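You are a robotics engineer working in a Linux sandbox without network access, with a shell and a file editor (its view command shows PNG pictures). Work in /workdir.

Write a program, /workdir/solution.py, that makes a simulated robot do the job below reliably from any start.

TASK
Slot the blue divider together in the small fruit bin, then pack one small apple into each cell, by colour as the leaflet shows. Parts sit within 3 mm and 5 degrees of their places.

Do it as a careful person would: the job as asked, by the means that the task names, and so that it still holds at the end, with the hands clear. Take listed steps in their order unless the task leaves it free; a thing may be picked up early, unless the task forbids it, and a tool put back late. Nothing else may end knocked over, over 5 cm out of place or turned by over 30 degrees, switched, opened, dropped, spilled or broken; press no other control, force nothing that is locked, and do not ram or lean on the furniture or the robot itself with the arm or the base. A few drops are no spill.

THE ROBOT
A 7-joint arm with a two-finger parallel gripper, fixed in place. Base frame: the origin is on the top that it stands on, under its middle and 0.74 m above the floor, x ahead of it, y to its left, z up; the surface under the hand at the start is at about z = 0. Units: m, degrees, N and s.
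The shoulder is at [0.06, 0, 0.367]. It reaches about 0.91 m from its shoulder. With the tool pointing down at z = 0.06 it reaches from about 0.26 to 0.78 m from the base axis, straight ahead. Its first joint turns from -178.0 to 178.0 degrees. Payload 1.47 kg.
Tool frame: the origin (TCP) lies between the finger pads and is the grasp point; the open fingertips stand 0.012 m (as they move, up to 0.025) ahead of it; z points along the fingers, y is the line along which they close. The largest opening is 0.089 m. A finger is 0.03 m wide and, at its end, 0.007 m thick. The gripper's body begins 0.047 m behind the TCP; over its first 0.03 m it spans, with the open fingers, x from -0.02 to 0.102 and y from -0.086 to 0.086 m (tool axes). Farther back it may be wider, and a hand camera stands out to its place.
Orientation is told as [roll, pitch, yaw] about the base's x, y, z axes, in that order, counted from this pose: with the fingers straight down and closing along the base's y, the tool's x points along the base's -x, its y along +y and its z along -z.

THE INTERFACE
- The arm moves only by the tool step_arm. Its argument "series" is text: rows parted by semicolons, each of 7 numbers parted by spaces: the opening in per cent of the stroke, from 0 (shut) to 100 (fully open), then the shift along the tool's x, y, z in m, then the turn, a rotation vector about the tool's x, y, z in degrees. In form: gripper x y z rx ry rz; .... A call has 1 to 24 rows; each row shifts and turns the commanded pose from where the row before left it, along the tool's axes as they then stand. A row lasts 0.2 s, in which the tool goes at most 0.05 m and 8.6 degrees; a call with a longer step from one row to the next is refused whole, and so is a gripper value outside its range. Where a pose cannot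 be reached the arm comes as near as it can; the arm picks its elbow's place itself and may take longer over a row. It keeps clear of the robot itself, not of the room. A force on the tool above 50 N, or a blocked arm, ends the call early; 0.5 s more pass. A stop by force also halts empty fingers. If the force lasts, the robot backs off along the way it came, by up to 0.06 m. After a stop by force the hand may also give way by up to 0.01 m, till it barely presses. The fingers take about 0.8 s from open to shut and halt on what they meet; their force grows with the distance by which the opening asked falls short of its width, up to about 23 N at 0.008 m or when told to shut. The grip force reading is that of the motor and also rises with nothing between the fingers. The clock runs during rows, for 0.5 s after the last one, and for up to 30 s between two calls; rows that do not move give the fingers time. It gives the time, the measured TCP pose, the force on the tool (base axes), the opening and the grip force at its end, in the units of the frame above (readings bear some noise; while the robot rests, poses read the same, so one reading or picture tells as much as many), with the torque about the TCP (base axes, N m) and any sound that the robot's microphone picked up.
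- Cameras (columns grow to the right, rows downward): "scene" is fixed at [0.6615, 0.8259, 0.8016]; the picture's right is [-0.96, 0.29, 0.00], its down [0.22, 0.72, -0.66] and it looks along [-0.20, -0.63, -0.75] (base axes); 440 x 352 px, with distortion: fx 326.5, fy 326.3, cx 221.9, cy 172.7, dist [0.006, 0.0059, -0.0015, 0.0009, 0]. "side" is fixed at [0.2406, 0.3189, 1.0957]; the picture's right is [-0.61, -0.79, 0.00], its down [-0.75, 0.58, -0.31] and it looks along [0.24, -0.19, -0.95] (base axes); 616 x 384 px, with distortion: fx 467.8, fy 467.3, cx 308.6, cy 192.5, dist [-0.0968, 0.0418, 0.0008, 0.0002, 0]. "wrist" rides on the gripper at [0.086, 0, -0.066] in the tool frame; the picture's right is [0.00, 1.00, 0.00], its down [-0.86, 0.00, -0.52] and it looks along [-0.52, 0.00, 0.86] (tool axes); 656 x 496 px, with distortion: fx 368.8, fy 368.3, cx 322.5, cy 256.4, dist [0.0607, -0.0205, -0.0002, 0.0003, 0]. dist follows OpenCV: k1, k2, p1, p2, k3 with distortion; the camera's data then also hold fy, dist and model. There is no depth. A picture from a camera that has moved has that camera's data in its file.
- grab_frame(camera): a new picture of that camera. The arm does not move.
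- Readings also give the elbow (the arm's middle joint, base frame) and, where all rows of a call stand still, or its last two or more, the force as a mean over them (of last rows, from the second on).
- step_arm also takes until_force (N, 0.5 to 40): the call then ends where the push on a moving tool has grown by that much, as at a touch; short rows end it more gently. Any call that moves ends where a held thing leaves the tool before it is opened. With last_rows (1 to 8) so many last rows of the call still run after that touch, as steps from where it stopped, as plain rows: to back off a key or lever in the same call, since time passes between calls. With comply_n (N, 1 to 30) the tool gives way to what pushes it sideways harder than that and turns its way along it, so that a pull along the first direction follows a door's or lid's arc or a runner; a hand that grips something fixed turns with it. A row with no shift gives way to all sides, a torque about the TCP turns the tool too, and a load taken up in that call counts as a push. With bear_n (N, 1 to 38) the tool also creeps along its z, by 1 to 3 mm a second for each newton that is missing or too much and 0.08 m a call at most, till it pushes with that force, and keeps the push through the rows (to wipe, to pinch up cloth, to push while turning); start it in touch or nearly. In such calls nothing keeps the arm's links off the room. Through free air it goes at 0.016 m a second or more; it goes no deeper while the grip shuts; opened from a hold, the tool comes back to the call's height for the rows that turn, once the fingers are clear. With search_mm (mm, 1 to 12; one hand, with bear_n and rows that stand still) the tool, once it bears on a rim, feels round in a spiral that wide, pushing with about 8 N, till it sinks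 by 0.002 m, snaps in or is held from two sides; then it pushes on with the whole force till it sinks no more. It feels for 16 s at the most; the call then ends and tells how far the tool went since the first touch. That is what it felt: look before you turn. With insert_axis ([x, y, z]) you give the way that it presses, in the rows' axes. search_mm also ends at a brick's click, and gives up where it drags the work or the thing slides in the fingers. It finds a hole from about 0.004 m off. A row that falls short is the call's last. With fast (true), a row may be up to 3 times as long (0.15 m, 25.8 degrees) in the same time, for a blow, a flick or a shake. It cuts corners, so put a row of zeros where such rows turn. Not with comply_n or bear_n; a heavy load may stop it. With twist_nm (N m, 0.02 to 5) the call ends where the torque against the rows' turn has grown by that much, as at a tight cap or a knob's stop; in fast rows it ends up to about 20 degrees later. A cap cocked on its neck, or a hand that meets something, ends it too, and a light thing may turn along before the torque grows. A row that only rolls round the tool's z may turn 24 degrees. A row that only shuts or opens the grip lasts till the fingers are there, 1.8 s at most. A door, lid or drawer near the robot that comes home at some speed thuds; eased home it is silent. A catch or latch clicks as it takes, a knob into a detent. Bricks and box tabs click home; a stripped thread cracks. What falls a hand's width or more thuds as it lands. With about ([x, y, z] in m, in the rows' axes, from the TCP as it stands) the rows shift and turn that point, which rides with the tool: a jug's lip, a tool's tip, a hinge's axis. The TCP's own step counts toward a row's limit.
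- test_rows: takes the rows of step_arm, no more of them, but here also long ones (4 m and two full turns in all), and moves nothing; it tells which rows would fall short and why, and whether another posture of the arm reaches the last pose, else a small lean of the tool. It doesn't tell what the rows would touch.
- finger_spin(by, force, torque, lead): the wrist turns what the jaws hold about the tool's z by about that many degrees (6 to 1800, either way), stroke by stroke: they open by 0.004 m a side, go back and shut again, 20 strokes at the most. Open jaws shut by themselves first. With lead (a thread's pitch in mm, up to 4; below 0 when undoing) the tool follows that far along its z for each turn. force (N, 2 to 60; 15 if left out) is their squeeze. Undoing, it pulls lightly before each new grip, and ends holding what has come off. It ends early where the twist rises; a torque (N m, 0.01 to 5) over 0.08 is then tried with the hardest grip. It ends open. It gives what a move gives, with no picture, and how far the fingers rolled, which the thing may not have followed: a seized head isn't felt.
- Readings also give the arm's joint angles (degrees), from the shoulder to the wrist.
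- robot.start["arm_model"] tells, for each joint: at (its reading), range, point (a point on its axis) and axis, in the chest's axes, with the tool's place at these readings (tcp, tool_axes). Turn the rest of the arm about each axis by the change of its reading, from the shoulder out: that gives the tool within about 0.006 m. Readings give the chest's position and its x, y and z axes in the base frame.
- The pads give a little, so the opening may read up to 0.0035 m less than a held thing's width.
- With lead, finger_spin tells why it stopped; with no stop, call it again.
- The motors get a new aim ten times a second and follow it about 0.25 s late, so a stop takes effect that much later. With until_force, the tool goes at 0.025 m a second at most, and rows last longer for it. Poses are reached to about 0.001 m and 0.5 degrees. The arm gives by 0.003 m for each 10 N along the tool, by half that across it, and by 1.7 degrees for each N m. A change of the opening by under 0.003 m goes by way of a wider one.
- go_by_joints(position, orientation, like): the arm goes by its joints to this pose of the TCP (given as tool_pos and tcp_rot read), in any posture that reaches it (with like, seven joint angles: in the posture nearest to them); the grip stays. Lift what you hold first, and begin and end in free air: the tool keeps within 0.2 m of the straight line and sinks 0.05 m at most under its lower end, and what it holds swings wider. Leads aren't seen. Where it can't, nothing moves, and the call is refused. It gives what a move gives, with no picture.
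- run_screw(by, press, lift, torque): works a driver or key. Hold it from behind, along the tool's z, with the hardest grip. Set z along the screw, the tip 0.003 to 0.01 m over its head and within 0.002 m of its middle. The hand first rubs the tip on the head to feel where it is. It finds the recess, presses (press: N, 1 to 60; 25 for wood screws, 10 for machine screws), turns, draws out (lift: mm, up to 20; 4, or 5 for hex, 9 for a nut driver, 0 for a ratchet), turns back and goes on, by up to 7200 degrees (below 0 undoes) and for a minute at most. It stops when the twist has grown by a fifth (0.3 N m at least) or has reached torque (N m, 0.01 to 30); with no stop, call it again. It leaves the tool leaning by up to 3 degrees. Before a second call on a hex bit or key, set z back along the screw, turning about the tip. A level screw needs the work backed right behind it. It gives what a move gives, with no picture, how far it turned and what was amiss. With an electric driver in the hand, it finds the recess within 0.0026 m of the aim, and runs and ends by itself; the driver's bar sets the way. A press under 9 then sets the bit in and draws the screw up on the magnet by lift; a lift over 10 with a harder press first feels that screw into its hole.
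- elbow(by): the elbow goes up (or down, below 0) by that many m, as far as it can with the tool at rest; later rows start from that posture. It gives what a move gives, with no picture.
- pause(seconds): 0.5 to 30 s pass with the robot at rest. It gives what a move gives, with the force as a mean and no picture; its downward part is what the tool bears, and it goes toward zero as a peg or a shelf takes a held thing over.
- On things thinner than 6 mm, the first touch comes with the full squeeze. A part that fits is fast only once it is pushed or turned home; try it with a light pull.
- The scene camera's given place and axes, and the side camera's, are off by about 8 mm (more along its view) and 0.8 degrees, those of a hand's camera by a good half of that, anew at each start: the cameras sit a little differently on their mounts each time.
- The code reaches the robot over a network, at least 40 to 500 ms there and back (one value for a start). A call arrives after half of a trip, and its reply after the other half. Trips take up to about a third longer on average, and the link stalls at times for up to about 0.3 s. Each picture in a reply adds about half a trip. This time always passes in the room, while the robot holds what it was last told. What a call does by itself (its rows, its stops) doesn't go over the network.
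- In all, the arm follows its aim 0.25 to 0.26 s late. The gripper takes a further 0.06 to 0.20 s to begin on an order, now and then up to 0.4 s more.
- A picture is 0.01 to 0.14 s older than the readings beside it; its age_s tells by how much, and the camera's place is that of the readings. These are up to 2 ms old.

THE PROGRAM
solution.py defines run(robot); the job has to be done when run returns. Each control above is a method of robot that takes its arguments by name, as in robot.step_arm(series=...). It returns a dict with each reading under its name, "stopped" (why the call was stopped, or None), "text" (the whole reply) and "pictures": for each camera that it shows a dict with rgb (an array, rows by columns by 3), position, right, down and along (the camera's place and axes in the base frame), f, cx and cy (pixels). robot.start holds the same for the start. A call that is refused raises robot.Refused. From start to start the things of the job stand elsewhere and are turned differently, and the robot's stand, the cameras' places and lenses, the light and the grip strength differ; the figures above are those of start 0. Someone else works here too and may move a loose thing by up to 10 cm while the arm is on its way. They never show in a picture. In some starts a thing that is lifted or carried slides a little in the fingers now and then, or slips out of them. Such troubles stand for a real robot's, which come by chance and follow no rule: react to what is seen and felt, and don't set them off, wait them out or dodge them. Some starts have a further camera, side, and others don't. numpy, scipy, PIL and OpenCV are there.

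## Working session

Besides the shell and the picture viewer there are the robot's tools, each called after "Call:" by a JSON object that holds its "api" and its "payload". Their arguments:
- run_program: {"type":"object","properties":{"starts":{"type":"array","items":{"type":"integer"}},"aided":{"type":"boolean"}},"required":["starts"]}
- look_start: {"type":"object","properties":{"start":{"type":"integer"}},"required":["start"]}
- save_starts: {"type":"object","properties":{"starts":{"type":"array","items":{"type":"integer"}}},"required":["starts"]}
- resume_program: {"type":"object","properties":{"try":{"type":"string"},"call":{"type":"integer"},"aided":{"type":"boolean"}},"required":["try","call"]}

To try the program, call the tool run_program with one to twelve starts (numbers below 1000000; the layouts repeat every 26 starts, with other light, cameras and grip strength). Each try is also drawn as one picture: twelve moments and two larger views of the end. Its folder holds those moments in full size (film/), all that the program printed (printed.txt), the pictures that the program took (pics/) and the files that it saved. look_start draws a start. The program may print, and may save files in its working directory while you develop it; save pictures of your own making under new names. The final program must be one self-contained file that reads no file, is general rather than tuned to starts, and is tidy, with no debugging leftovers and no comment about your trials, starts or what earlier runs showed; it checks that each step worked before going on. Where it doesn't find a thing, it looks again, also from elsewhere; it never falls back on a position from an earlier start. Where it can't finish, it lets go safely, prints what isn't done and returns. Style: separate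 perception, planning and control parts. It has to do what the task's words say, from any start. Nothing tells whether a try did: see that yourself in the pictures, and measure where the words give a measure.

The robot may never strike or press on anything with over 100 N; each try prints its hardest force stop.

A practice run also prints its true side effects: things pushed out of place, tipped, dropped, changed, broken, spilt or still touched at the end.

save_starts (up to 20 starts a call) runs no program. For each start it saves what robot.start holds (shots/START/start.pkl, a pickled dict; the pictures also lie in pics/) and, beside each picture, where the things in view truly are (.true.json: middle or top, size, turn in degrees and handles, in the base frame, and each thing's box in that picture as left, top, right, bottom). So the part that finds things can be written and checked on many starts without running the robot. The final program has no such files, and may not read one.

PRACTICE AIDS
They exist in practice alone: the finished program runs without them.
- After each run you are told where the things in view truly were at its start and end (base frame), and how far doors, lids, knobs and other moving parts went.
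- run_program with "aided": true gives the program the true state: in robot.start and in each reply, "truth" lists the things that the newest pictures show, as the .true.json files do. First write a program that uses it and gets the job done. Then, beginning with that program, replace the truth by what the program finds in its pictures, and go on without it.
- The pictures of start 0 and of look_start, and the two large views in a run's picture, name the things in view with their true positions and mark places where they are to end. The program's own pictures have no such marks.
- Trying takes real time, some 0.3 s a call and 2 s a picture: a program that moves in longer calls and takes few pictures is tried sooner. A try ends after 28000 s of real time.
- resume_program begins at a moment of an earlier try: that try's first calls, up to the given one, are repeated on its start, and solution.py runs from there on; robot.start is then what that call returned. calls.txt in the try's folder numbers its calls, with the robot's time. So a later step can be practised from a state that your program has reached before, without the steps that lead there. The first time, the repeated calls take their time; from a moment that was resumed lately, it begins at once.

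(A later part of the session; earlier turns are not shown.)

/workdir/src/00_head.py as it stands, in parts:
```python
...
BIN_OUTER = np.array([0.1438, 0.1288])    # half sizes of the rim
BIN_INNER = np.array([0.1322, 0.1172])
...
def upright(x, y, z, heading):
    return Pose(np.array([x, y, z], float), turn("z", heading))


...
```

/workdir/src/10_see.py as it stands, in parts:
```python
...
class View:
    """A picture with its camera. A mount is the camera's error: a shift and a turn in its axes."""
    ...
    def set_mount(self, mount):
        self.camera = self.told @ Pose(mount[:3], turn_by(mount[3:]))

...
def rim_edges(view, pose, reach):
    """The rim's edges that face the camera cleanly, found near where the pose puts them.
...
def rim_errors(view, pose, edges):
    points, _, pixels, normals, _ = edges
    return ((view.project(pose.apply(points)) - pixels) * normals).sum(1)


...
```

```bash
cd /workdir && cat src/40_job.py src/90_dev.py mk.sh; ls runs dev; ls shots | head -60
```

```text
# ======================================================================================
# The job
# ======================================================================================

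class Job:
    def __init__(self, robot):
        self.robot = robot
        self.arm = Arm(robot)
        self.planner = Planner(robot.start)
        self.mounts = {}
        self.bin = None
        self.rack = None
        self.apples = []
        self.load = None

    # ---- moving and looking ----------------------------------------------------------

    def look(self, camera="wrist"):
        return View(self.arm.picture(camera), self.mounts.get(camera))

    def travel(self, goal):
        path = self.planner.route(self.arm.pose, goal, max(self.arm.opening, self.arm.width), self.load)
        return self.arm.follow(path + [goal])

    def look_at(self, target, distance, near=None, **wishes):
        self.arm.opening = OPEN
        self.travel(self.planner.view_pose(target, distance, near or self.arm.pose, **wishes))
        return self.look()

    def level(self, height):
        return self.bin.p[2] + height

    # ---- getting to know the place -----------------------------------------------------

    def survey(self):
        scene = View(self.robot.start["pictures"]["scene"])
        rough = spot_bin(scene)
        self.planner.leaflet = spot_leaflet(scene, rough.p, 0.5)
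        self.planner.leaflet_margin = 0.06
        self.arm.move(self.arm.pose.at_height(0.36))
        first = Pose(rough.p + 0.36 * UP, tool_axes(azimuth(rough.p) + 90 * np.sign(to_polar(self.arm.pose)[3]) * -1 + 180))
        self.arm.swing_to(first, self.planner.kinematics.solve([first])[0][0])
        view = self.look_at(rough.p + BIN_RIM * UP, 0.36)
        rough = spot_bin(view)
        views = [view]
        wrist = to_polar(self.arm.pose)[3]
        for wrist, distance, lean_cost in ((0, 0.27, 0.3), (-wrist, 0.30, 0.03)):
            near = from_polar([azimuth(rough.p), 0.4, 0.3, wrist, 0, 0])
            views.append(self.look_at(rough.p + BIN_RIM * UP, distance, near, turn_cost=0.1, lean_cost=lean_cost))
        self.bin, self.mounts["wrist"] = calibrate_on_bin(views, rough)
        self.mounts["scene"] = align_on_bin(scene, self.bin)
        scene.set_mount(self.mounts["scene"])
        note("bin", self.bin.p, self.bin.heading, self.mounts)
        leaflet = spot_leaflet(scene, self.bin.p, 0.5)
        self.planner.leaflet, self.planner.leaflet_margin = leaflet, 0.03
        facing = leaflet.R @ np.cross(on_sheet([1, 0]), on_sheet([0, 1]))
        view = self.look_at(leaflet.apply(on_sheet([0.03, 0.12])), 0.36, facing=facing)
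        leaflet = spot_leaflet(view, leaflet.p, 0.1)
        self.planner.leaflet, self.planner.leaflet_margin = leaflet, 0.003
        plan, self.order = read_leaflet(view, leaflet)
        note("leaflet", leaflet.apply([0, 0.0965, 0]), leaflet.heading, "".join(c[0] for c in plan.values()), self.order)
        self.plan = plan
        keep = lambda p: np.hypot(p[:, 0], p[:, 1]) < 1.1
        self.rack = spot_colour(scene, "blue", 0.03, keep)
        self.tray = spot_colour(scene, "purple", 0.01, keep)
        self.apples = find_apples(scene, 0.029)

    def refresh_bin(self, view):
        pose = fit_bin(view, self.bin)
        note("bin now", None if pose is None else (pose.p, pose.heading))
        if pose is not None:
            self.bin = pose

    # ---- the divider -------------------------------------------------------------------

    def build_divider(self):
        for slot in SLOTS:
            view = self.look_at(self.rack, 0.31)
            strips = find_standing_strips(view, self.level(RACK_FLOOR))
            note("strips", [(s.kind, s.pose.p, round(s.pose.heading, 1), round(s.pose.R[2, 1] * 57.3)) for s in strips])
            self.rack = np.mean([s.pose.p for s in strips], axis=0)
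            strip = min((s for s in strips if s.kind == slot.kind), key=lambda s: np.linalg.norm(s.pose.p[:2] - SHOULDER))
            pose, in_hand = self.planner.strip_grasp(strip, [self.bin @ slot.pose])
            note("grasp", to_polar(pose))
            self.arm.opening = STRIP_OPENING
            self.travel(backed_off(pose).shifted(0.03 * UP))
            self.arm.settle(backed_off(pose, 0.034))
            touched = self.arm.feel_towards(pose, 6, 0.001)
            self.arm.grip(0)
            in_hand = in_hand.shifted((pose.p - self.arm.pose.p) @ pose.R * [1, 0, 1])
            note("gripped", touched, self.arm.width, in_hand.p)
            self.look()
            self.arm.follow(self.arm.line(self.arm.pose.shifted(0.04 * UP), 0.004) + [self.arm.pose.shifted(0.08 * UP)])
            self.load = in_hand.apply(strip_corners(slot.kind))
            goal = self.planner.strip_placing(in_hand, self.bin @ slot.pose, strip_corners(slot.kind))
            self.travel(goal.shifted(0.11 * UP))
            self.refresh_bin(self.look())
            goal = self.planner.strip_placing(in_hand, self.bin @ slot.pose, strip_corners(slot.kind))
            self.arm.settle(goal.shifted(0.056 * UP))
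            touched = self.arm.feel_towards(goal.shifted(-0.004 * UP), 6)
            note("inserted", touched, self.arm.pose.p - goal.p)
            self.look()
            self.arm.grip(0.02)
            self.load = None
            self.arm.move(self.arm.pose.shifted(0.09 * UP))
            view = self.look_at(self.bin.p + BIN_RIM * UP, 0.3)
            self.refresh_bin(view)
            note("filled", [slot_is_filled(view, self.bin, s) for s in SLOTS])

    # ---- the apples --------------------------------------------------------------------

    def pack_apples(self):
        z = self.level(TRAY_FLOOR + APPLE_MIDDLE - 0.001)
        for cell in sorted(CELLS, key=lambda cell: self.order.index(self.plan[cell])):
            colour = self.plan[cell]
            apple = min((a for a in self.apples if a.colour == colour), key=lambda a: np.linalg.norm(a.middle - self.bin.p))
            self.apples = [a for a in self.apples if a is not apple]
            view = self.look_at(apple.middle, 0.2)
            seen = find_apples(view, z)
            apple = min((a for a in seen if a.colour == colour), key=lambda a: np.linalg.norm(a.middle - apple.middle))
            target = self.bin @ upright(*cell_middle(cell), 0)
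            pose, in_hand = self.planner.apple_grasp(apple, [a for a in seen if a is not apple], target)
            note("apple", colour, apple.middle, len(seen), to_polar(pose))
            self.arm.opening = APPLE_OPENING
            self.travel(pose.shifted(0.08 * UP))
            self.arm.settle(pose.shifted(0.045 * UP))
            touched = self.arm.feel_towards(pose, 5, 0.001)
            self.arm.grip(0)
            in_hand = in_hand.shifted((pose.p - self.arm.pose.p) @ pose.R * [1, 0, 1])
            note("gripped", touched, self.arm.width, in_hand.p)
            self.look()
            self.arm.move(self.arm.pose.shifted(0.09 * UP), 0.02)
            self.load = in_hand.apply(grid(*[[-0.02, 0.02]] * 2, [-APPLE_RADIUS]))
            self.travel(self.planner.apple_placing(in_hand, target).shifted(0.11 * UP))
            self.refresh_bin(self.look())
            goal = self.planner.apple_placing(in_hand, self.bin @ upright(*cell_middle(cell), 0))
            self.arm.settle(goal.shifted(0.045 * UP))
            touched = self.arm.feel_towards(goal.shifted(-0.007 * UP), 3, 0.012)
            note("set down", touched, self.arm.pose.p - goal.p, self.arm.width)
            self.arm.grip(self.arm.width + 0.005)
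            self.load = None
            self.arm.move(self.arm.pose.shifted(0.1 * UP), 0.02)
        view = self.look_at(self.bin.p + BIN_RIM * UP, 0.3)
        self.refresh_bin(view)
        for a in find_apples(view, self.level(BIN_FLOOR + APPLE_MIDDLE)):
            note(a.colour, self.bin.local(a.middle))


def run(robot):
    job = Job(robot)
    job.survey()
    job.build_divider()
    job.pack_apples()


# ---- development hooks (not part of the final file) ----
np.set_printoptions(precision=4, suppress=True, linewidth=200)
_log = open("log.txt", "w")
_state = {"calls": 0, "t": 0}


def note(*a):
    print("[%d %.0fs]" % (_state["calls"], _state["t"]), *a, file=_log, flush=True)


class _Spy:
    def __init__(self, robot):
        self._r = robot; self.start = robot.start; self.Refused = robot.Refused; self._last = robot.start

    def __getattr__(self, name):
        f = getattr(self._r, name)

        def call(**kw):
            r = f(**kw); _state["calls"] += 1
            if "tool_pos" in r:
                self._last = r; _state["t"] = r["time"]
                if r["stopped"] and "as much as was asked" not in r["stopped"]: note("  STOP", r["stopped"][:150])
                extra = [l for l in r["text"].split("\n") if "sound" in l or "short" in l or "hear" in l]
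                if extra: note("  TEXT", extra)
            if name == "grab_frame" and "truth" in r and self._last["gripper_width"] < 0.06:
                P = Pose(np.array(self._last["tool_pos"]), turn("xyz", self._last["tcp_rot"]) @ TOOL_DOWN)
                for t in r["truth"]:
                    if ("apple" in t["name"] or "divider" in t["name"]) and np.linalg.norm(P.local(t["centre"])) < 0.04:
                        note("  truth in hand", P.local(t["centre"]), "tilt", t["tilt"])
            return r
        return call


_run = run


def run(robot):
    import traceback
    try:
        _run(_Spy(robot))
    except Exception:
        note(traceback.format_exc()); print("CRASH", traceback.format_exc()[-600:])
#!/bin/bash
cd /workdir; cat src/[0-8]*.py src/90_dev.py > solution.py; python3 -m py_compile solution.py
dev:
cnt
col.py
e1.py
e2.py
e3.py
fit0.py
kin.py
lib0.py
meas.py
meas2.py
mont.py
t_scene.py
truth.py
vis0.py
x0.pkl

runs:
003_start2
004_start2
005_start0
006_start0
007_start0
007_start26
007_start52
009_start2
0
1
10
1000
1001
1002
1003
1004
1005
1006
1007
1008
1009
1010
1011
1012
1013
1014
1015
1016
1017
1018
1019
11
12
13
14
15
16
17
18
19
2
20
21
22
23
24
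25
3
4
5
6
7
8
9
```

View /workdir/runs/009_start2/film.png

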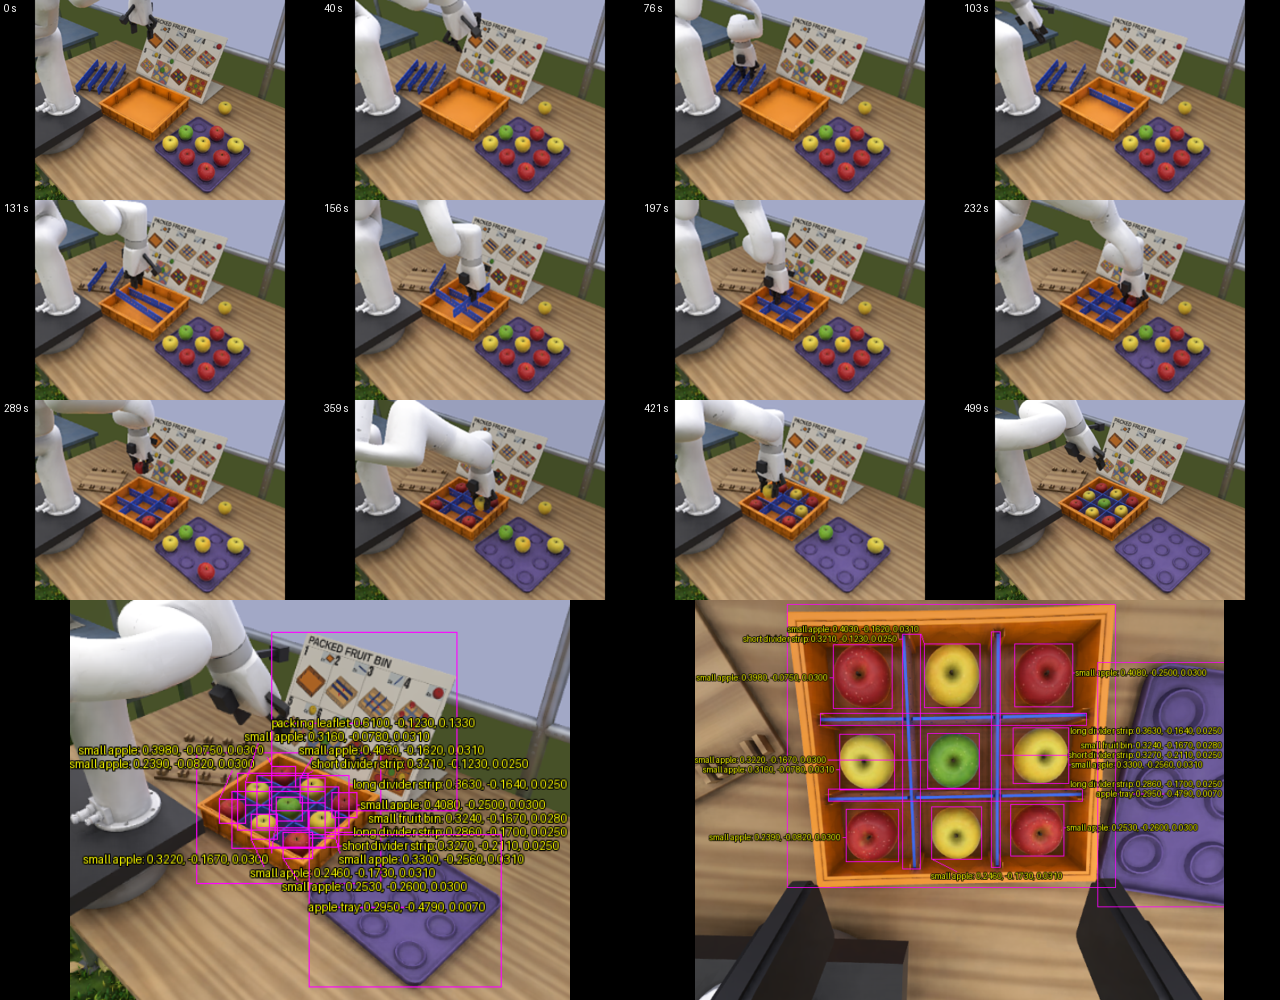

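```bash
cd /workdir && cat runs/009_start2/log.txt | head -120; ls runs/009_start2 runs/009_start2/pics | head -150; cat mont.py truth.py dev/vis0.py
```

```text
[8 25s] bin [ 0.3243 -0.1688 -0.0003] 93.9137613847765 {'wrist': array([ 0.0015, -0.0021,  0.0061, -0.2481, -0.2671,  1.1378]), 'scene': array([-0.0085, -0.0036,  0.0052,  0.1487, -0.2419,  0.4374])}
[11 42s] leaflet [ 0.617  -0.1238  0.    ] -93.71266440742265 ryrygyryr ['red', 'yellow', 'green']
[13 63s] strips [('short', array([0.3924, 0.0819, 0.0297]), np.float64(29.9), -1), ('long', array([0.3115, 0.2234, 0.0297]), np.float64(29.9), 3), ('long', array([0.3663, 0.1282, 0.0297]), np.float64(29.9), -3), ('short', array([0.3384, 0.1762, 0.0297]), np.float64(29.8), 2)]
[13 63s] grasp [22.9049  0.3319  0.0503 -6.9584  0.      0.    ]
[20 77s] gripped False 0.0028 [0.0008 0.     0.0211]
[21 77s]   truth in hand [ 0.001  -0.      0.0207] tilt 0
[24 85s]   truth in hand [ 0.0017 -0.0002  0.0206] tilt 0
[24 85s] bin now (array([ 0.324 , -0.1679, -0.0003]), np.float64(93.89838335728454))
[29 94s] inserted True [ 0.0008 -0.     -0.0002]
[30 94s]   truth in hand [ 0.0016 -0.0002  0.0206] tilt 0
[34 99s] bin now (array([ 0.3242, -0.1687, -0.0003]), np.float64(93.89340775250788))
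[34 99s] filled [True, False, False, False]
[36 103s] strips [('short', array([0.3928, 0.0816, 0.0297]), np.float64(-150.1), 2), ('long', array([0.3115, 0.2234, 0.0297]), np.float64(-150.1), -3), ('short', array([0.3382, 0.1768, 0.0297]), np.float64(-150.2), -3)]
[36 103s] grasp [41.3889  0.3379  0.0503 11.4563  0.7945  3.9203]
[43 115s] gripped False 0.003 [-0.0001  0.      0.0211]
[44 115s]   truth in hand [-0.0005 -0.0002  0.0208] tilt 0
[47 123s]   truth in hand [-0.0013 -0.0007  0.0203] tilt 0
[47 123s] bin now (array([ 0.324 , -0.1689, -0.0003]), np.float64(93.87228905366487))
[50 128s] inserted True [0.001  0.0006 0.0399]
[51 128s]   truth in hand [-0.0011 -0.0001  0.0198] tilt 5
[55 133s] bin now (array([ 0.3239, -0.1688, -0.0003]), np.float64(93.84969211563491))
[55 133s] filled [True, False, False, False]
[57 136s] strips [('short', array([0.3385, 0.1762, 0.0297]), np.float64(-150.3), -2)]
[57 136s] grasp [32.2044  0.3296  0.0504  2.4603  0.      0.    ]
[64 148s] gripped False 0.0028 [0.0005 0.     0.0205]
[65 148s]   truth in hand [0.001  0.0001 0.0202] tilt 0
[68 154s]   truth in hand [0.0011 0.0003 0.0204] tilt 0
[68 154s] bin now (array([ 0.3248, -0.1689, -0.0003]), np.float64(93.77818333974055))
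[73 161s] inserted True [-0.0001 -0.0001  0.0284]
[74 161s]   truth in hand [0.0009 0.0002 0.0196] tilt 1
[78 167s] bin now (array([ 0.3239, -0.1679, -0.0003]), np.float64(93.52985772196588))
[78 167s] filled [True, False, False, False]
[80 171s] strips [('short', array([0.3921, 0.0821, 0.0297]), np.float64(-150.3), 0)]
[80 171s] grasp [ 13.9874   0.3437   0.0503 -15.7381  -1.085    3.85  ]
[87 182s] gripped False 0.0032 [-0.0004  0.      0.0216]
[88 182s]   truth in hand [0.0007 0.0001 0.0212] tilt 0
[91 188s]   truth in hand [0.0013 0.0004 0.0212] tilt 0
[91 188s] bin now (array([ 0.3222, -0.1681, -0.0003]), np.float64(93.45555314108027))
[96 197s] inserted True [-0.0005  0.      0.0001]
[97 197s]   truth in hand [ 0.0015 -0.0002  0.0212] tilt 0
[101 202s] bin now (array([ 0.3237, -0.1676, -0.0003]), np.float64(93.53362190371858))
[101 202s] filled [True, True, True, True]
[103 206s] apple red [ 0.2145 -0.4711  0.0282] 5 [-71.8377   0.4958   0.0392 -31.8377   0.       0.    ]
[110 217s] gripped False 0.0527 [-0.0002  0.      0.0112]
[111 217s]   truth in hand [0.0014 0.0004 0.0104] tilt 1
[114 222s]   truth in hand [0.0014 0.0001 0.01  ] tilt 1
[114 222s] bin now (array([ 0.3247, -0.1668, -0.0003]), np.float64(93.4473911488597))
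[119 230s] set down True [-0.0008  0.0003 -0.0012] 0.0527
[123 236s] apple red [ 0.3736 -0.4878  0.0282] 5 [-57.1737   0.5795   0.0392  62.8263  -4.4481  -2.2834]
[130 249s] gripped False 0.0523 [-0.0002  0.      0.0109]
[131 249s]   truth in hand [-0.0011 -0.0015  0.01  ] tilt 0
[134 254s]   truth in hand [-0.0005 -0.0019  0.0107] tilt 0
[134 254s] bin now None
[139 263s] set down True [ 0.0004 -0.     -0.001 ] 0.0523
[143 269s] apple red [ 0.2864 -0.5583  0.0282] 4 [-67.9322   0.6025   0.0392   2.0678   0.       0.    ]
[150 282s] gripped False 0.0526 [0.0002 0.     0.0108]
[151 282s]   truth in hand [0.0013 0.0019 0.01  ] tilt 0
[154 289s]   truth in hand [0.0013 0.0017 0.01  ] tilt 0
[154 289s] bin now None
[159 298s] set down True [ 0.0001 -0.0011 -0.0011] 0.0526
[163 305s] apple red [ 0.2063 -0.5502  0.0282] 2 [-75.1935   0.571    0.039   24.8065   4.1956   9.0773]
[170 317s] gripped False 0.0519 [0.0006 0.     0.0113]
[171 317s]   truth in hand [-0.0001 -0.0008  0.0106] tilt 0
[174 323s]   truth in hand [-0.0003 -0.0014  0.0106] tilt 0
[174 323s] bin now (array([ 0.322 , -0.1686, -0.0003]), np.float64(93.17522935032117))
[179 332s] set down True [ 0.0003  0.001  -0.0009] 0.0519
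[183 338s] apple yellow [ 0.2228 -0.3911  0.0282] 3 [-67.4042   0.4236   0.0392 -27.4042   0.       0.    ]
[190 349s] gripped False 0.052 [-0.0014  0.      0.0119]
[191 349s]   truth in hand [-0.0006  0.0004  0.0101] tilt 1
[194 354s]   truth in hand [-0.0003  0.0009  0.011 ] tilt 1
[194 354s] bin now (array([ 0.3252, -0.1671, -0.0003]), np.float64(93.35163536212406))
[199 362s] set down True [-0.0008 -0.0002 -0.0006] 0.052
[203 368s] apple yellow [ 0.2943 -0.4793  0.0282] 2 [-63.9457   0.5335   0.0392  46.0543   0.       0.    ]
[210 381s] gripped False 0.05 [-0.0011  0.      0.0123]
[211 381s]   truth in hand [-0.0017 -0.      0.0105] tilt 1
[211 381s]   truth in hand [-0.0017  0.      0.0335] tilt 0
[214 387s]   truth in hand [-0.0014 -0.0005  0.0109] tilt 1
[214 387s] bin now None
[219 395s] set down True [-0.0002  0.0006 -0.0011] 0.05
[223 402s] apple yellow [ 0.5283 -0.4341  0.0282] 1 [-42.6757   0.6395   0.039  -62.6757  -8.8842   4.5903]
[230 415s] gripped False 0.052 [0.0012 0.     0.0116]
[231 415s]   truth in hand [ 0.0025 -0.0006  0.0136] tilt 0
[234 421s]   truth in hand [ 0.0023 -0.0005  0.014 ] tilt 1
[234 421s] bin now (array([ 0.3235, -0.1691, -0.0003]), np.float64(93.15558222308826))
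[239 429s] set down True [ 0.0002 -0.0003  0.0031] 0.052
[243 435s] apple yellow [ 0.3652 -0.5674  0.0282] 2 [-61.7183   0.6452   0.0392  -1.7183  -0.1499   4.9978]
[249 446s] gripped False 0.0517 [0.0005 0.     0.0115]
[250 446s]   truth in hand [ 0.0003 -0.0008  0.0097] tilt 1
[253 452s]   truth in hand [ 0.0001 -0.      0.0103] tilt 1
[253 452s] bin now (array([ 0.3214, -0.1673, -0.0003]), np.float64(93.24766766429249))
[258 461s] set down True [-0.0003  0.0002 -0.0012] 0.0517
[262 468s] apple green [ 0.3026 -0.3993  0.0282] 2 [-58.8234   0.4677   0.0392  61.1766   4.3805   2.4106]
[269 480s] gripped False 0.0526 [0.0001 0.     0.0113]
[270 480s]   truth in hand [-0.0005 -0.0004  0.0106] tilt 0
[273 487s]   truth in hand [-0.0004 -0.0001  0.0106] tilt 0
[273 487s] bin now (array([ 0.3234, -0.1676, -0.0003]), np.float64(93.1249709075512))
[276 493s] set down True [-0.0013  0.0009 -0.0011] 0.0526
[280 499s] bin now (array([ 0.3238, -0.1667, -0.0003]), np.float64(93.32593829169069))
[280 499s] red [-0.0902 -0.0784  0.0305]
[280 499s] red [ 0.0895 -0.081   0.0305]
[280 499s] red [0.0922 0.0812 0.0305]
[280 499s] red [-0.089   0.0798  0.0305]
[280 499s] yellow [0.0907 0.0024 0.0305]
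[280 499s] yellow [-0.091   0.0007  0.0305]
[280 499s] yellow [ 0.0004 -0.0788  0.0305]
[280 499s] yellow [-0.0006  0.0819  0.0305]
[280 499s] green [0.0007 0.0027 0.0305]
runs/009_start2:
calls.txt
film
film.png
log.txt
pics
printed.txt
solution.py

runs/009_start2/pics:
000_scene.json
000_scene.png
000_side.json
000_side.png
000_wrist.json
000_wrist.png
006_wrist.json
006_wrist.png
009_wrist.json
009_wrist.png
011_wrist.json
011_wrist.png
015_wrist.json
015_wrist.png
018_wrist.json
018_wrist.png
028_wrist.json
028_wrist.png
032_wrist.json
032_wrist.png
039_wrist.json
039_wrist.png
044_wrist.json
044_wrist.png
047_wrist.json
047_wrist.png
057_wrist.json
057_wrist.png
061_wrist.json
061_wrist.png
065_wrist.json
065_wrist.png
070_wrist.json
070_wrist.png
072_wrist.json
072_wrist.png
082_wrist.json
082_wrist.png
085_wrist.json
085_wrist.png
092_wrist.json
092_wrist.png
097_wrist.json
097_wrist.png
099_wrist.json
099_wrist.png
108_wrist.json
108_wrist.png
112_wrist.json
112_wrist.png
119_wrist.json
119_wrist.png
123_wrist.json
123_wrist.png
125_wrist.json
125_wrist.png
134_wrist.json
134_wrist.png
138_wrist.json
138_wrist.png
148_wrist.json
148_wrist.png
157_wrist.json
157_wrist.png
160_wrist.json
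160_wrist.png
170_wrist.json
170_wrist.png
179_wrist.json
179_wrist.png
183_wrist.json
183_wrist.png
193_wrist.json
193_wrist.png
201_wrist.json
201_wrist.png
205_wrist.json
205_wrist.png
214_wrist.json
214_wrist.png
223_wrist.json
223_wrist.png
226_wrist.json
226_wrist.png
236_wrist.json
236_wrist.png
245_wrist.json
245_wrist.png
248_wrist.json
248_wrist.png
258_wrist.json
258_wrist.png
266_wrist.json
266_wrist.png
270_wrist.json
270_wrist.png
279_wrist.json
279_wrist.png
287_wrist.json
287_wrist.png
290_wrist.json
290_wrist.png
299_wrist.json
299_wrist.png
308_wrist.json
308_wrist.png
311_wrist.json
311_wrist.png
319_wrist.json
319_wrist.png
import sys,cv2,numpy as np
def mont(ims,cols,w=None):
    h=max(i.shape[0] for i in ims); w=max(i.shape[1] for i in ims)
    rows=(len(ims)+cols-1)//cols
    M=np.zeros((rows*h,cols*w,3),np.uint8)
    for k,i in enumerate(ims):
        r,c=divmod(k,cols); M[r*h:r*h+i.shape[0],c*w:c*w+i.shape[1]]=i
    return M
if __name__=='__main__':
    out=sys.argv[1]; cols=int(sys.argv[2]); sc=float(sys.argv[3])
    ims=[]
    for f in sys.argv[4:]:
        i=cv2.imread(f); i=cv2.resize(i,None,fx=sc,fy=sc,interpolation=cv2.INTER_CUBIC if sc>1 else cv2.INTER_AREA)
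        cv2.putText(i,f[-32:],(2,12),0,0.4,(255,255,255),1); ims.append(i)
    cv2.imwrite(out,mont(ims,cols))
import json,glob,pickle,numpy as np
def truth(s):
    T={}
    for f in glob.glob(f'shots/{s}/pics/*.true.json'):
        for t in json.load(open(f))['things']:
            T[(t['name'],tuple(t['centre']))]=t
    return list(T.values())
if __name__=='__main__':
  for s in range(26):
    st=pickle.load(open(f'shots/{s}/start.pkl','rb'))
    T=truth(s)
    print(s,st['tool_pos'],st['tcp_rot'],list(st['pictures']),st['joint angles'])
    for t in T:
        if t['name']!='small apple': print('   ',t['name'][:8],t['centre'],t['yaw'],'r=%.2f'%np.hypot(*t['centre'][:2]), t['size'] if s<2 or 'bin' in t['name'] else '',end=';')
    print()
import numpy as np,cv2,pickle
from scipy.spatial.transform import Rotation as Rot
from scipy.optimize import least_squares
from scipy.ndimage import map_coordinates
def cam(pic,m=np.zeros(6)):
    R=np.array([pic['right'],pic['down'],pic['along']]).T; R=Rot.from_matrix(R).as_matrix()
    return np.array(pic['position'])+R@m[:3],R@Rot.from_rotvec(m[3:]).as_matrix()
def proj(pic,X,m=np.zeros(6)):
    p,R=cam(pic,m); c=(np.asarray(X)-p)@R; x=c[...,0]/c[...,2];y=c[...,1]/c[...,2]
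    k1,k2,p1,p2,k3=pic['dist'];r=x*x+y*y;g=1+k1*r+k2*r*r+k3*r**3
    return np.stack([pic['f']*(x*g+2*p1*x*y+p2*(r+2*x*x))+pic['cx'],pic['fy']*(y*g+p1*(r+2*y*y)+2*p2*x*y)+pic['cy']],-1)
def toworld(pose,L):
    c,s=np.cos(pose[3]),np.sin(pose[3]);L=np.asarray(L)
    return np.stack([pose[0]+c*L[...,0]-s*L[...,1],pose[1]+s*L[...,0]+c*L[...,1],pose[2]+L[...,2]],-1)
def ortho(pic,m,o,u,v,nu,nv,res):
    a,b=np.meshgrid(np.arange(nu)*res,np.arange(nv)*res)
    px=proj(pic,np.array(o)+a[...,None]*np.array(u)+b[...,None]*np.array(v),m).astype(np.float32)
    return cv2.remap(pic['rgb'][...,::-1].copy(),px[...,0],px[...,1],cv2.INTER_CUBIC)
```

```bash
cd /workdir && P=runs/009_start2/pics; python3 mont.py /tmp/m.png 3 0.66 $P/006_wrist.png $P/009_wrist.png $P/011_wrist.png $P/015_wrist.png $P/018_wrist.png $P/028_wrist.png $P/032_wrist.png $P/039_wrist.png $P/070_wrist.png $P/072_wrist.png $P/099_wrist.png $P/112_wrist.png
```

```text
(no output)
```

View /tmp/m.png

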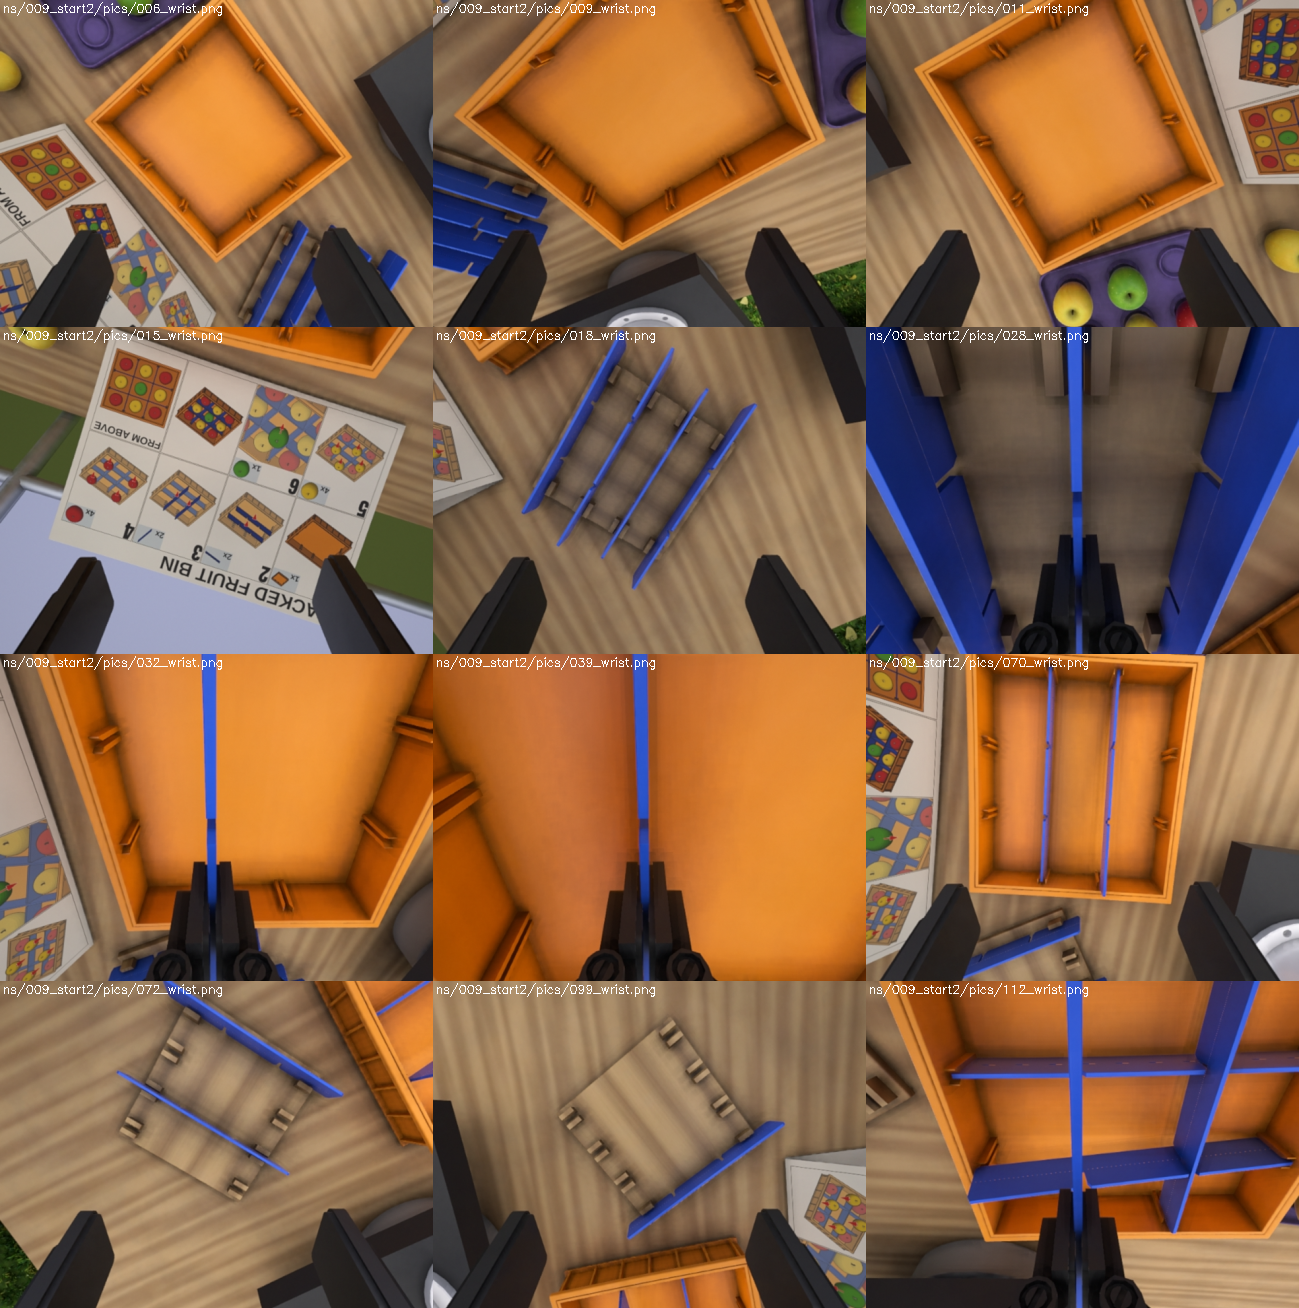

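```bash
cd /workdir && for d in runs/007_start0 runs/007_start26 runs/007_start52 runs/009_start2; do echo $d; ls -l --time-style=full-iso $d $d/pics | awk '{print $7,$9}' | sort | sed -n '3,5p;$p'; done; cat runs/009_start2/pics/006_wrist.json; echo; head -20 runs/009_start2/calls.txt | cut -c1-150; cat runs/009_start2/printed.txt | head -30; nproc; ps aux --sort=-%cpu | head -5
```

```text
runs/007_start0
 
 
 
16:41:37.599961988 film
runs/007_start26
 
 
 
16:41:34.475962129 film
runs/007_start52
 
 
 
16:41:41.291961823 film
runs/009_start2
 
 
 
17:12:16.391879410 film
{"position": [0.3242, -0.1863, 0.4155], "right": [-0.8153, 0.579, 0.0002], "down": [0.5716, 0.8048, 0.1598], "along": [0.0924, 0.1304, -0.9871], "f": 368.8, "cx": 322.5, "cy": 256.4, "fy": 368.3, "dist": [0.0607, -0.0205, -0.0002, 0.0003, 0], "model": "radial", "age_s": 0.084}
1 9.2 s step_arm
2 14.8 s go_by_joints
3 16.6 s step_arm
4 16.8 s grab_frame
5 20.6 s step_arm
6 20.8 s grab_frame
7 24.7 s step_arm
8 24.9 s grab_frame
9 39.4 s step_arm
10 42.1 s step_arm
11 42.3 s grab_frame
12 63.1 s step_arm
13 63.4 s grab_frame
14 69.0 s step_arm
15 70.3 s step_arm
16 71.4 s step_arm
17 72.5 s step_arm
18 73.5 s step_arm
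19 75.7 s step_arm
20 77.2 s step_arm
2
USER       PID %CPU %MEM    VSZ   RSS TTY      STAT START   TIME COMMAND
root         1  0.2  0.3  67444 13152 ?        S<Ll 16:25   0:07 /process_api --firecracker-init --addr 0.0.0.0:2024 --max-ws-buffer-size 32768 --block-local-connections --log-vsock-port 5002 --control-vsock-port 5001 --listen-vsock-port 2024 --tcp-readiness-only --auth-required
root       677  0.1  0.0      0     0 ?        I    16:25   0:05 [kdamond.0]
```

```bash
cd /workdir && cat > lib.py <<'EOF'
"""offline helpers"""
import glob,json,cv2,numpy as np,pickle
np.set_printoptions(precision=4,suppress=True,linewidth=200)
src="".join(open(f).read() for f in sorted(glob.glob('/workdir/src/[0-8]*.py')))
def note(*a): print(*a)
exec(compile(src,'sol','exec'),globals())
def pic(run,n,cam='wrist'):
    f=glob.glob(f'/workdir/runs/{run}*/pics/{n:03d}_{cam}.png')[0]
    d=json.load(open(f[:-3]+'json')); d['rgb']=cv2.imread(f)[...,::-1].copy(); return d
def start(s): return pickle.load(open(f'/workdir/shots/{s}/start.pkl','rb'))
EOF
cat > /tmp/c1.py <<'EOF'
import sys; sys.path.insert(0,'/workdir')
from lib import *
print({k:v for k,v in pic('009',6).items() if k!='rgb'})
EOF
python3 /tmp/c1.py
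```

```text
{'position': [0.3242, -0.1863, 0.4155], 'right': [-0.8153, 0.579, 0.0002], 'down': [0.5716, 0.8048, 0.1598], 'along': [0.0924, 0.1304, -0.9871], 'f': 368.8, 'cx': 322.5, 'cy': 256.4, 'fy': 368.3, 'dist': [0.0607, -0.0205, -0.0002, 0.0003, 0], 'model': 'radial', 'age_s': 0.084}
```

```bash
cd /workdir && cat > /tmp/c1.py <<'EOF'
import sys; sys.path.insert(0,'/workdir')
from lib import *
import os
print(sorted(os.listdir(glob.glob('runs/004*')[0]+'/pics')))
def calib(views,guess,extra=False,verbose=True):
    v = np.array([guess.p[0], guess.p[1], 0.0, guess.heading, 0, 0, 0, 0, 0, 0])
    spread = np.array([1, 1, 0.002, 100] + [0.005] * 3 + [0.6] * 3)
    prior = v.copy()
    def mounted(v):
        for view in views: view.set_mount(v[4:])
        return upright(*v[:4])
    def errors(v):
        pose = mounted(v)
        return np.concatenate([rim_errors(view, pose, e) for view, e in zip(views, edges)] + [(v - prior) / spread])
    for reach in (24, 14, 8, 3, 3):
        pose = mounted(v)
        edges = [rim_edges(view, pose, reach) for view in views]
        f = least_squares(errors, v, loss="cauchy", f_scale=reach / 6, x_scale=[0.001] * 3 + [0.3] + [0.001] * 3 + [0.2] * 3); v=f.x
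    C=np.linalg.inv(f.jac.T@f.jac)
    print('v',v); print('sd',np.sqrt(np.diag(C)))
    pose=mounted(v)
    if verbose:
      for view,e in zip(views,edges):
        r=rim_errors(view,pose,e); s=''
        for half,nm in((BIN_OUTER,'o'),(BIN_INNER,'i')):
            for ax in (0,1):
                for sd in(-1,1):
                    k=(e[1]==ax)&np.isclose(e[0][:,ax],sd*half[ax])
                    if k.sum()>3: s+=' %s%s%s n%d %.2f/%.2f'%(nm,'-+'[sd>0],'xy'[ax],k.sum(),np.median(r[k]),r[k].std())
        print(view.told.p,view.told.R[:,2],s)
g=upright(0.324,-0.169,0,94.5)
calib([View(pic('009',n)) for n in (6,9,11)],g)
calib([View(pic('009',n)) for n in (6,9,11,15)],g)
ns=sorted(int(f[:3]) for f in os.listdir(glob.glob('runs/004*')[0]+'/pics') if f.endswith('wrist.png'))
print(ns)
calib([View(pic('004',n)) for n in ns[:7]],g)
calib([View(pic('004',n)) for n in ns[:7]]+[View(pic('009',n)) for n in (6,9,11)],g)
EOF
python3 /tmp/c1.py
```

```text
['000_scene.json', '000_scene.png', '000_side.json', '000_side.png', '000_wrist.json', '000_wrist.png', '004_wrist.json', '004_wrist.png', '006_wrist.json', '006_wrist.png', '009_wrist.json', '009_wrist.png', '011_wrist.json', '011_wrist.png', '014_wrist.json', '014_wrist.png', '016_wrist.json', '016_wrist.png', '020_wrist.json', '020_wrist.png', '022_wrist.json', '022_wrist.png', '025_wrist.json', '025_wrist.png', '027_wrist.json', '027_wrist.png', '028_scene.json', '028_scene.png', '029_side.json', '029_side.png']
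v [ 0.3243 -0.1688 -0.0003 93.9138  0.0015 -0.0021  0.0061 -0.2481 -0.2671  1.1378]
sd [0.0001 0.0001 0.0004 0.1476 0.0006 0.0006 0.0004 0.093  0.0844 0.1485]
[ 0.3242 -0.1863  0.4155] [ 0.0924  0.1304 -0.9871]  o-x n37 0.20/0.09 o+x n40 0.18/0.05 o-y n40 0.17/0.07 o+y n38 0.11/0.06 i-x n40 -0.02/0.06 i+x n40 0.00/0.07 i-y n40 0.03/0.09 i+y n40 -0.08/0.05
[ 0.4112 -0.2221  0.3034] [-0.4429  0.2799 -0.8518]  o-x n24 0.08/0.19 o+x n40 0.02/0.19 o-y n22 -0.14/0.12 o+y n40 0.03/0.14 i-x n27 -0.27/0.10 i+x n40 -0.38/0.09 i-y n13 -0.47/0.46 i+y n40 -0.31/0.24
[ 0.3255 -0.1688  0.3553] [-0.0575 -0.1486 -0.9872]  o-x n40 0.28/0.26 o+x n23 0.30/0.10 o-y n33 0.28/0.06 o+y n40 0.21/0.08 i-x n40 -0.08/0.09 i+x n27 -0.15/0.08 i-y n35 -0.10/0.10 i+y n40 -0.06/0.07
v [ 0.3243 -0.1688 -0.0003 93.9084  0.0014 -0.0021  0.0061 -0.2569 -0.2508  1.1408]
sd [0.0001 0.0001 0.0002 0.1471 0.0005 0.0006 0.0002 0.0865 0.0794 0.1482]
[ 0.3242 -0.1863  0.4155] [ 0.0924  0.1304 -0.9871]  o-x n37 0.20/0.10 o+x n40 0.17/0.05 o-y n40 0.17/0.07 o+y n38 0.11/0.06 i-x n40 -0.02/0.06 i+x n40 -0.00/0.07 i-y n40 0.03/0.09 i+y n40 -0.08/0.04
[ 0.4112 -0.2221  0.3034] [-0.4429  0.2799 -0.8518]  o-x n24 0.08/0.21 o+x n40 0.02/0.20 o-y n22 -0.15/0.14 o+y n40 0.03/0.13 i-x n27 -0.25/0.11 i+x n40 -0.38/0.09 i-y n13 -0.49/0.47 i+y n40 -0.30/0.23
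[ 0.3255 -0.1688  0.3553] [-0.0575 -0.1486 -0.9872]  o-x n40 0.28/0.26 o+x n23 0.32/0.09 o-y n33 0.29/0.06 o+y n40 0.20/0.08 i-x n40 -0.08/0.09 i+x n27 -0.13/0.07 i-y n35 -0.11/0.10 i+y n40 -0.06/0.07
[ 0.2923 -0.1382  0.3236] [ 0.8775  0.0114 -0.4794]  o-y n31 0.24/0.08 i-y n23 -0.38/0.10
[0, 4, 6, 9, 11, 14, 16, 20, 22, 25, 27]
v [ 0.3242 -0.1687 -0.0002 94.6528  0.0012 -0.002   0.0059 -0.2538 -0.103   0.4281]
sd [0.0001 0.0001 0.0002 0.051  0.0003 0.0002 0.0002 0.0215 0.0427 0.0513]
[ 0.3753 -0.0321  0.3357] [ 0.5155 -0.0008 -0.8569]  o+x n11 -0.51/0.09 o-y n36 -0.11/0.08 i-y n33 -0.42/0.15
[ 0.3258 -0.1704  0.3896] [-0.005   0.0046 -1.    ]  o-x n40 0.22/0.19 o+x n40 0.08/0.10 o-y n40 0.27/0.05 o+y n40 0.06/0.09 i-x n40 -0.07/0.07 i+x n40 -0.09/0.08 i-y n40 0.11/0.12 i+y n40 -0.21/0.10
[ 0.3362 -0.2996  0.3647] [-0.0327  0.3612 -0.9319]  o-x n40 -0.07/0.07 o+x n40 0.15/0.14 o-y n40 0.09/0.08 o+y n40 0.31/0.07 i+x n40 0.00/0.06 i-y n40 -0.19/0.11 i+y n40 0.06/0.08
[ 0.4338 -0.1583  0.3086] [-0.3609 -0.0359 -0.9319]  o-x n31 0.34/0.15 o+x n31 0.07/0.17 o-y n40 -0.14/0.09 o+y n39 0.07/0.28 i-x n35 -0.25/0.21 i+x n34 -0.51/0.18 i+y n40 -0.34/0.06
[ 0.2872 -0.1697  0.1783] [-0.057   0.6545 -0.7539]  o+x n39 0.65/0.18 o+y n15 1.39/0.11 i+x n40 0.01/0.08 i+y n17 -0.05/0.21
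[ 0.277  -0.0595  0.2277] [-0.009   0.1071 -0.9942]  o+x n38 0.02/0.10 o+y n16 -0.11/0.07 i+y n16 -1.04/0.13
[ 0.3339 -0.1244  0.1788] [-0.6559 -0.0589 -0.7525]  o+x n13 0.02/0.14 o+y n37 0.17/0.14 i+x n16 -1.11/0.08 i+y n38 -0.55/0.08
v [ 0.3242 -0.1687 -0.0003 94.6254  0.0012 -0.0021  0.006  -0.2622 -0.1022  0.455 ]
sd [0.     0.     0.0001 0.0372 0.0002 0.0001 0.0001 0.0192 0.0303 0.0365]
[ 0.3753 -0.0321  0.3357] [ 0.5155 -0.0008 -0.8569]  o+x n11 -0.73/0.10 o-y n36 -0.01/0.07 i-y n33 -0.37/0.16
[ 0.3258 -0.1704  0.3896] [-0.005   0.0046 -1.    ]  o-x n40 0.23/0.19 o+x n40 0.08/0.10 o-y n40 0.27/0.05 o+y n40 0.08/0.08 i-x n40 -0.06/0.07 i+x n40 -0.10/0.08 i-y n40 0.10/0.12 i+y n40 -0.21/0.11
[ 0.3362 -0.2996  0.3647] [-0.0327  0.3612 -0.9319]  o-x n40 0.01/0.07 o+x n40 0.11/0.15 o-y n40 0.09/0.08 o+y n40 0.34/0.07 i+x n40 -0.04/0.06 i-y n40 -0.19/0.11 i+y n40 0.08/0.08
[ 0.4338 -0.1583  0.3086] [-0.3609 -0.0359 -0.9319]  o-x n31 0.45/0.17 o+x n31 -0.01/0.17 o-y n40 -0.16/0.09 o+y n39 0.08/0.28 i-x n35 -0.14/0.20 i+x n33 -0.59/0.08 i+y n40 -0.31/0.06
[ 0.2872 -0.1697  0.1783] [-0.057   0.6545 -0.7539]  o+x n39 0.63/0.18 o+y n15 1.32/0.11 i+x n40 -0.03/0.08 i+y n17 -0.12/0.20
[ 0.277  -0.0595  0.2277] [-0.009   0.1071 -0.9942]  o+x n38 0.08/0.10 o+y n16 -0.21/0.07 i+y n16 -1.15/0.13
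[ 0.3339 -0.1244  0.1788] [-0.6559 -0.0589 -0.7525]  o+x n13 0.08/0.15 o+y n37 0.14/0.12 i+x n16 -1.07/0.09 i+y n38 -0.59/0.08
[ 0.3242 -0.1863  0.4155] [ 0.0924  0.1304 -0.9871]  o-x n37 0.15/0.09 o+x n40 0.19/0.06 o-y n40 0.30/0.05 o+y n38 -0.08/0.06 i-x n40 -0.08/0.06 i+x n40 0.02/0.08 i-y n40 0.16/0.08 i+y n40 -0.25/0.05
[ 0.4112 -0.2221  0.3034] [-0.4429  0.2799 -0.8518]  o-x n24 0.37/0.10 o+x n40 -0.29/0.11 o-y n22 -0.70/0.05 o+y n40 0.35/0.05 i-x n27 -0.11/0.13 i+x n40 -0.64/0.06 i-y n12 -1.01/0.39 i+y n40 -0.04/0.09
[ 0.3255 -0.1688  0.3553] [-0.0575 -0.1486 -0.9872]  o-x n40 -0.02/0.21 o+x n23 0.66/0.10 o-y n33 0.22/0.06 o+y n40 0.26/0.05 i-x n40 -0.37/0.07 i+x n27 0.20/0.08 i-y n35 -0.18/0.10 i+y n40 -0.02/0.05
```

```bash
cd /workdir && P=runs/009_start2/pics; python3 mont.py /tmp/m.png 3 0.66 $P/123_wrist.png $P/125_wrist.png $P/134_wrist.png $P/138_wrist.png $P/160_wrist.png $P/226_wrist.png $P/258_wrist.png $P/266_wrist.png $P/311_wrist.png
```

```text
(no output)
```

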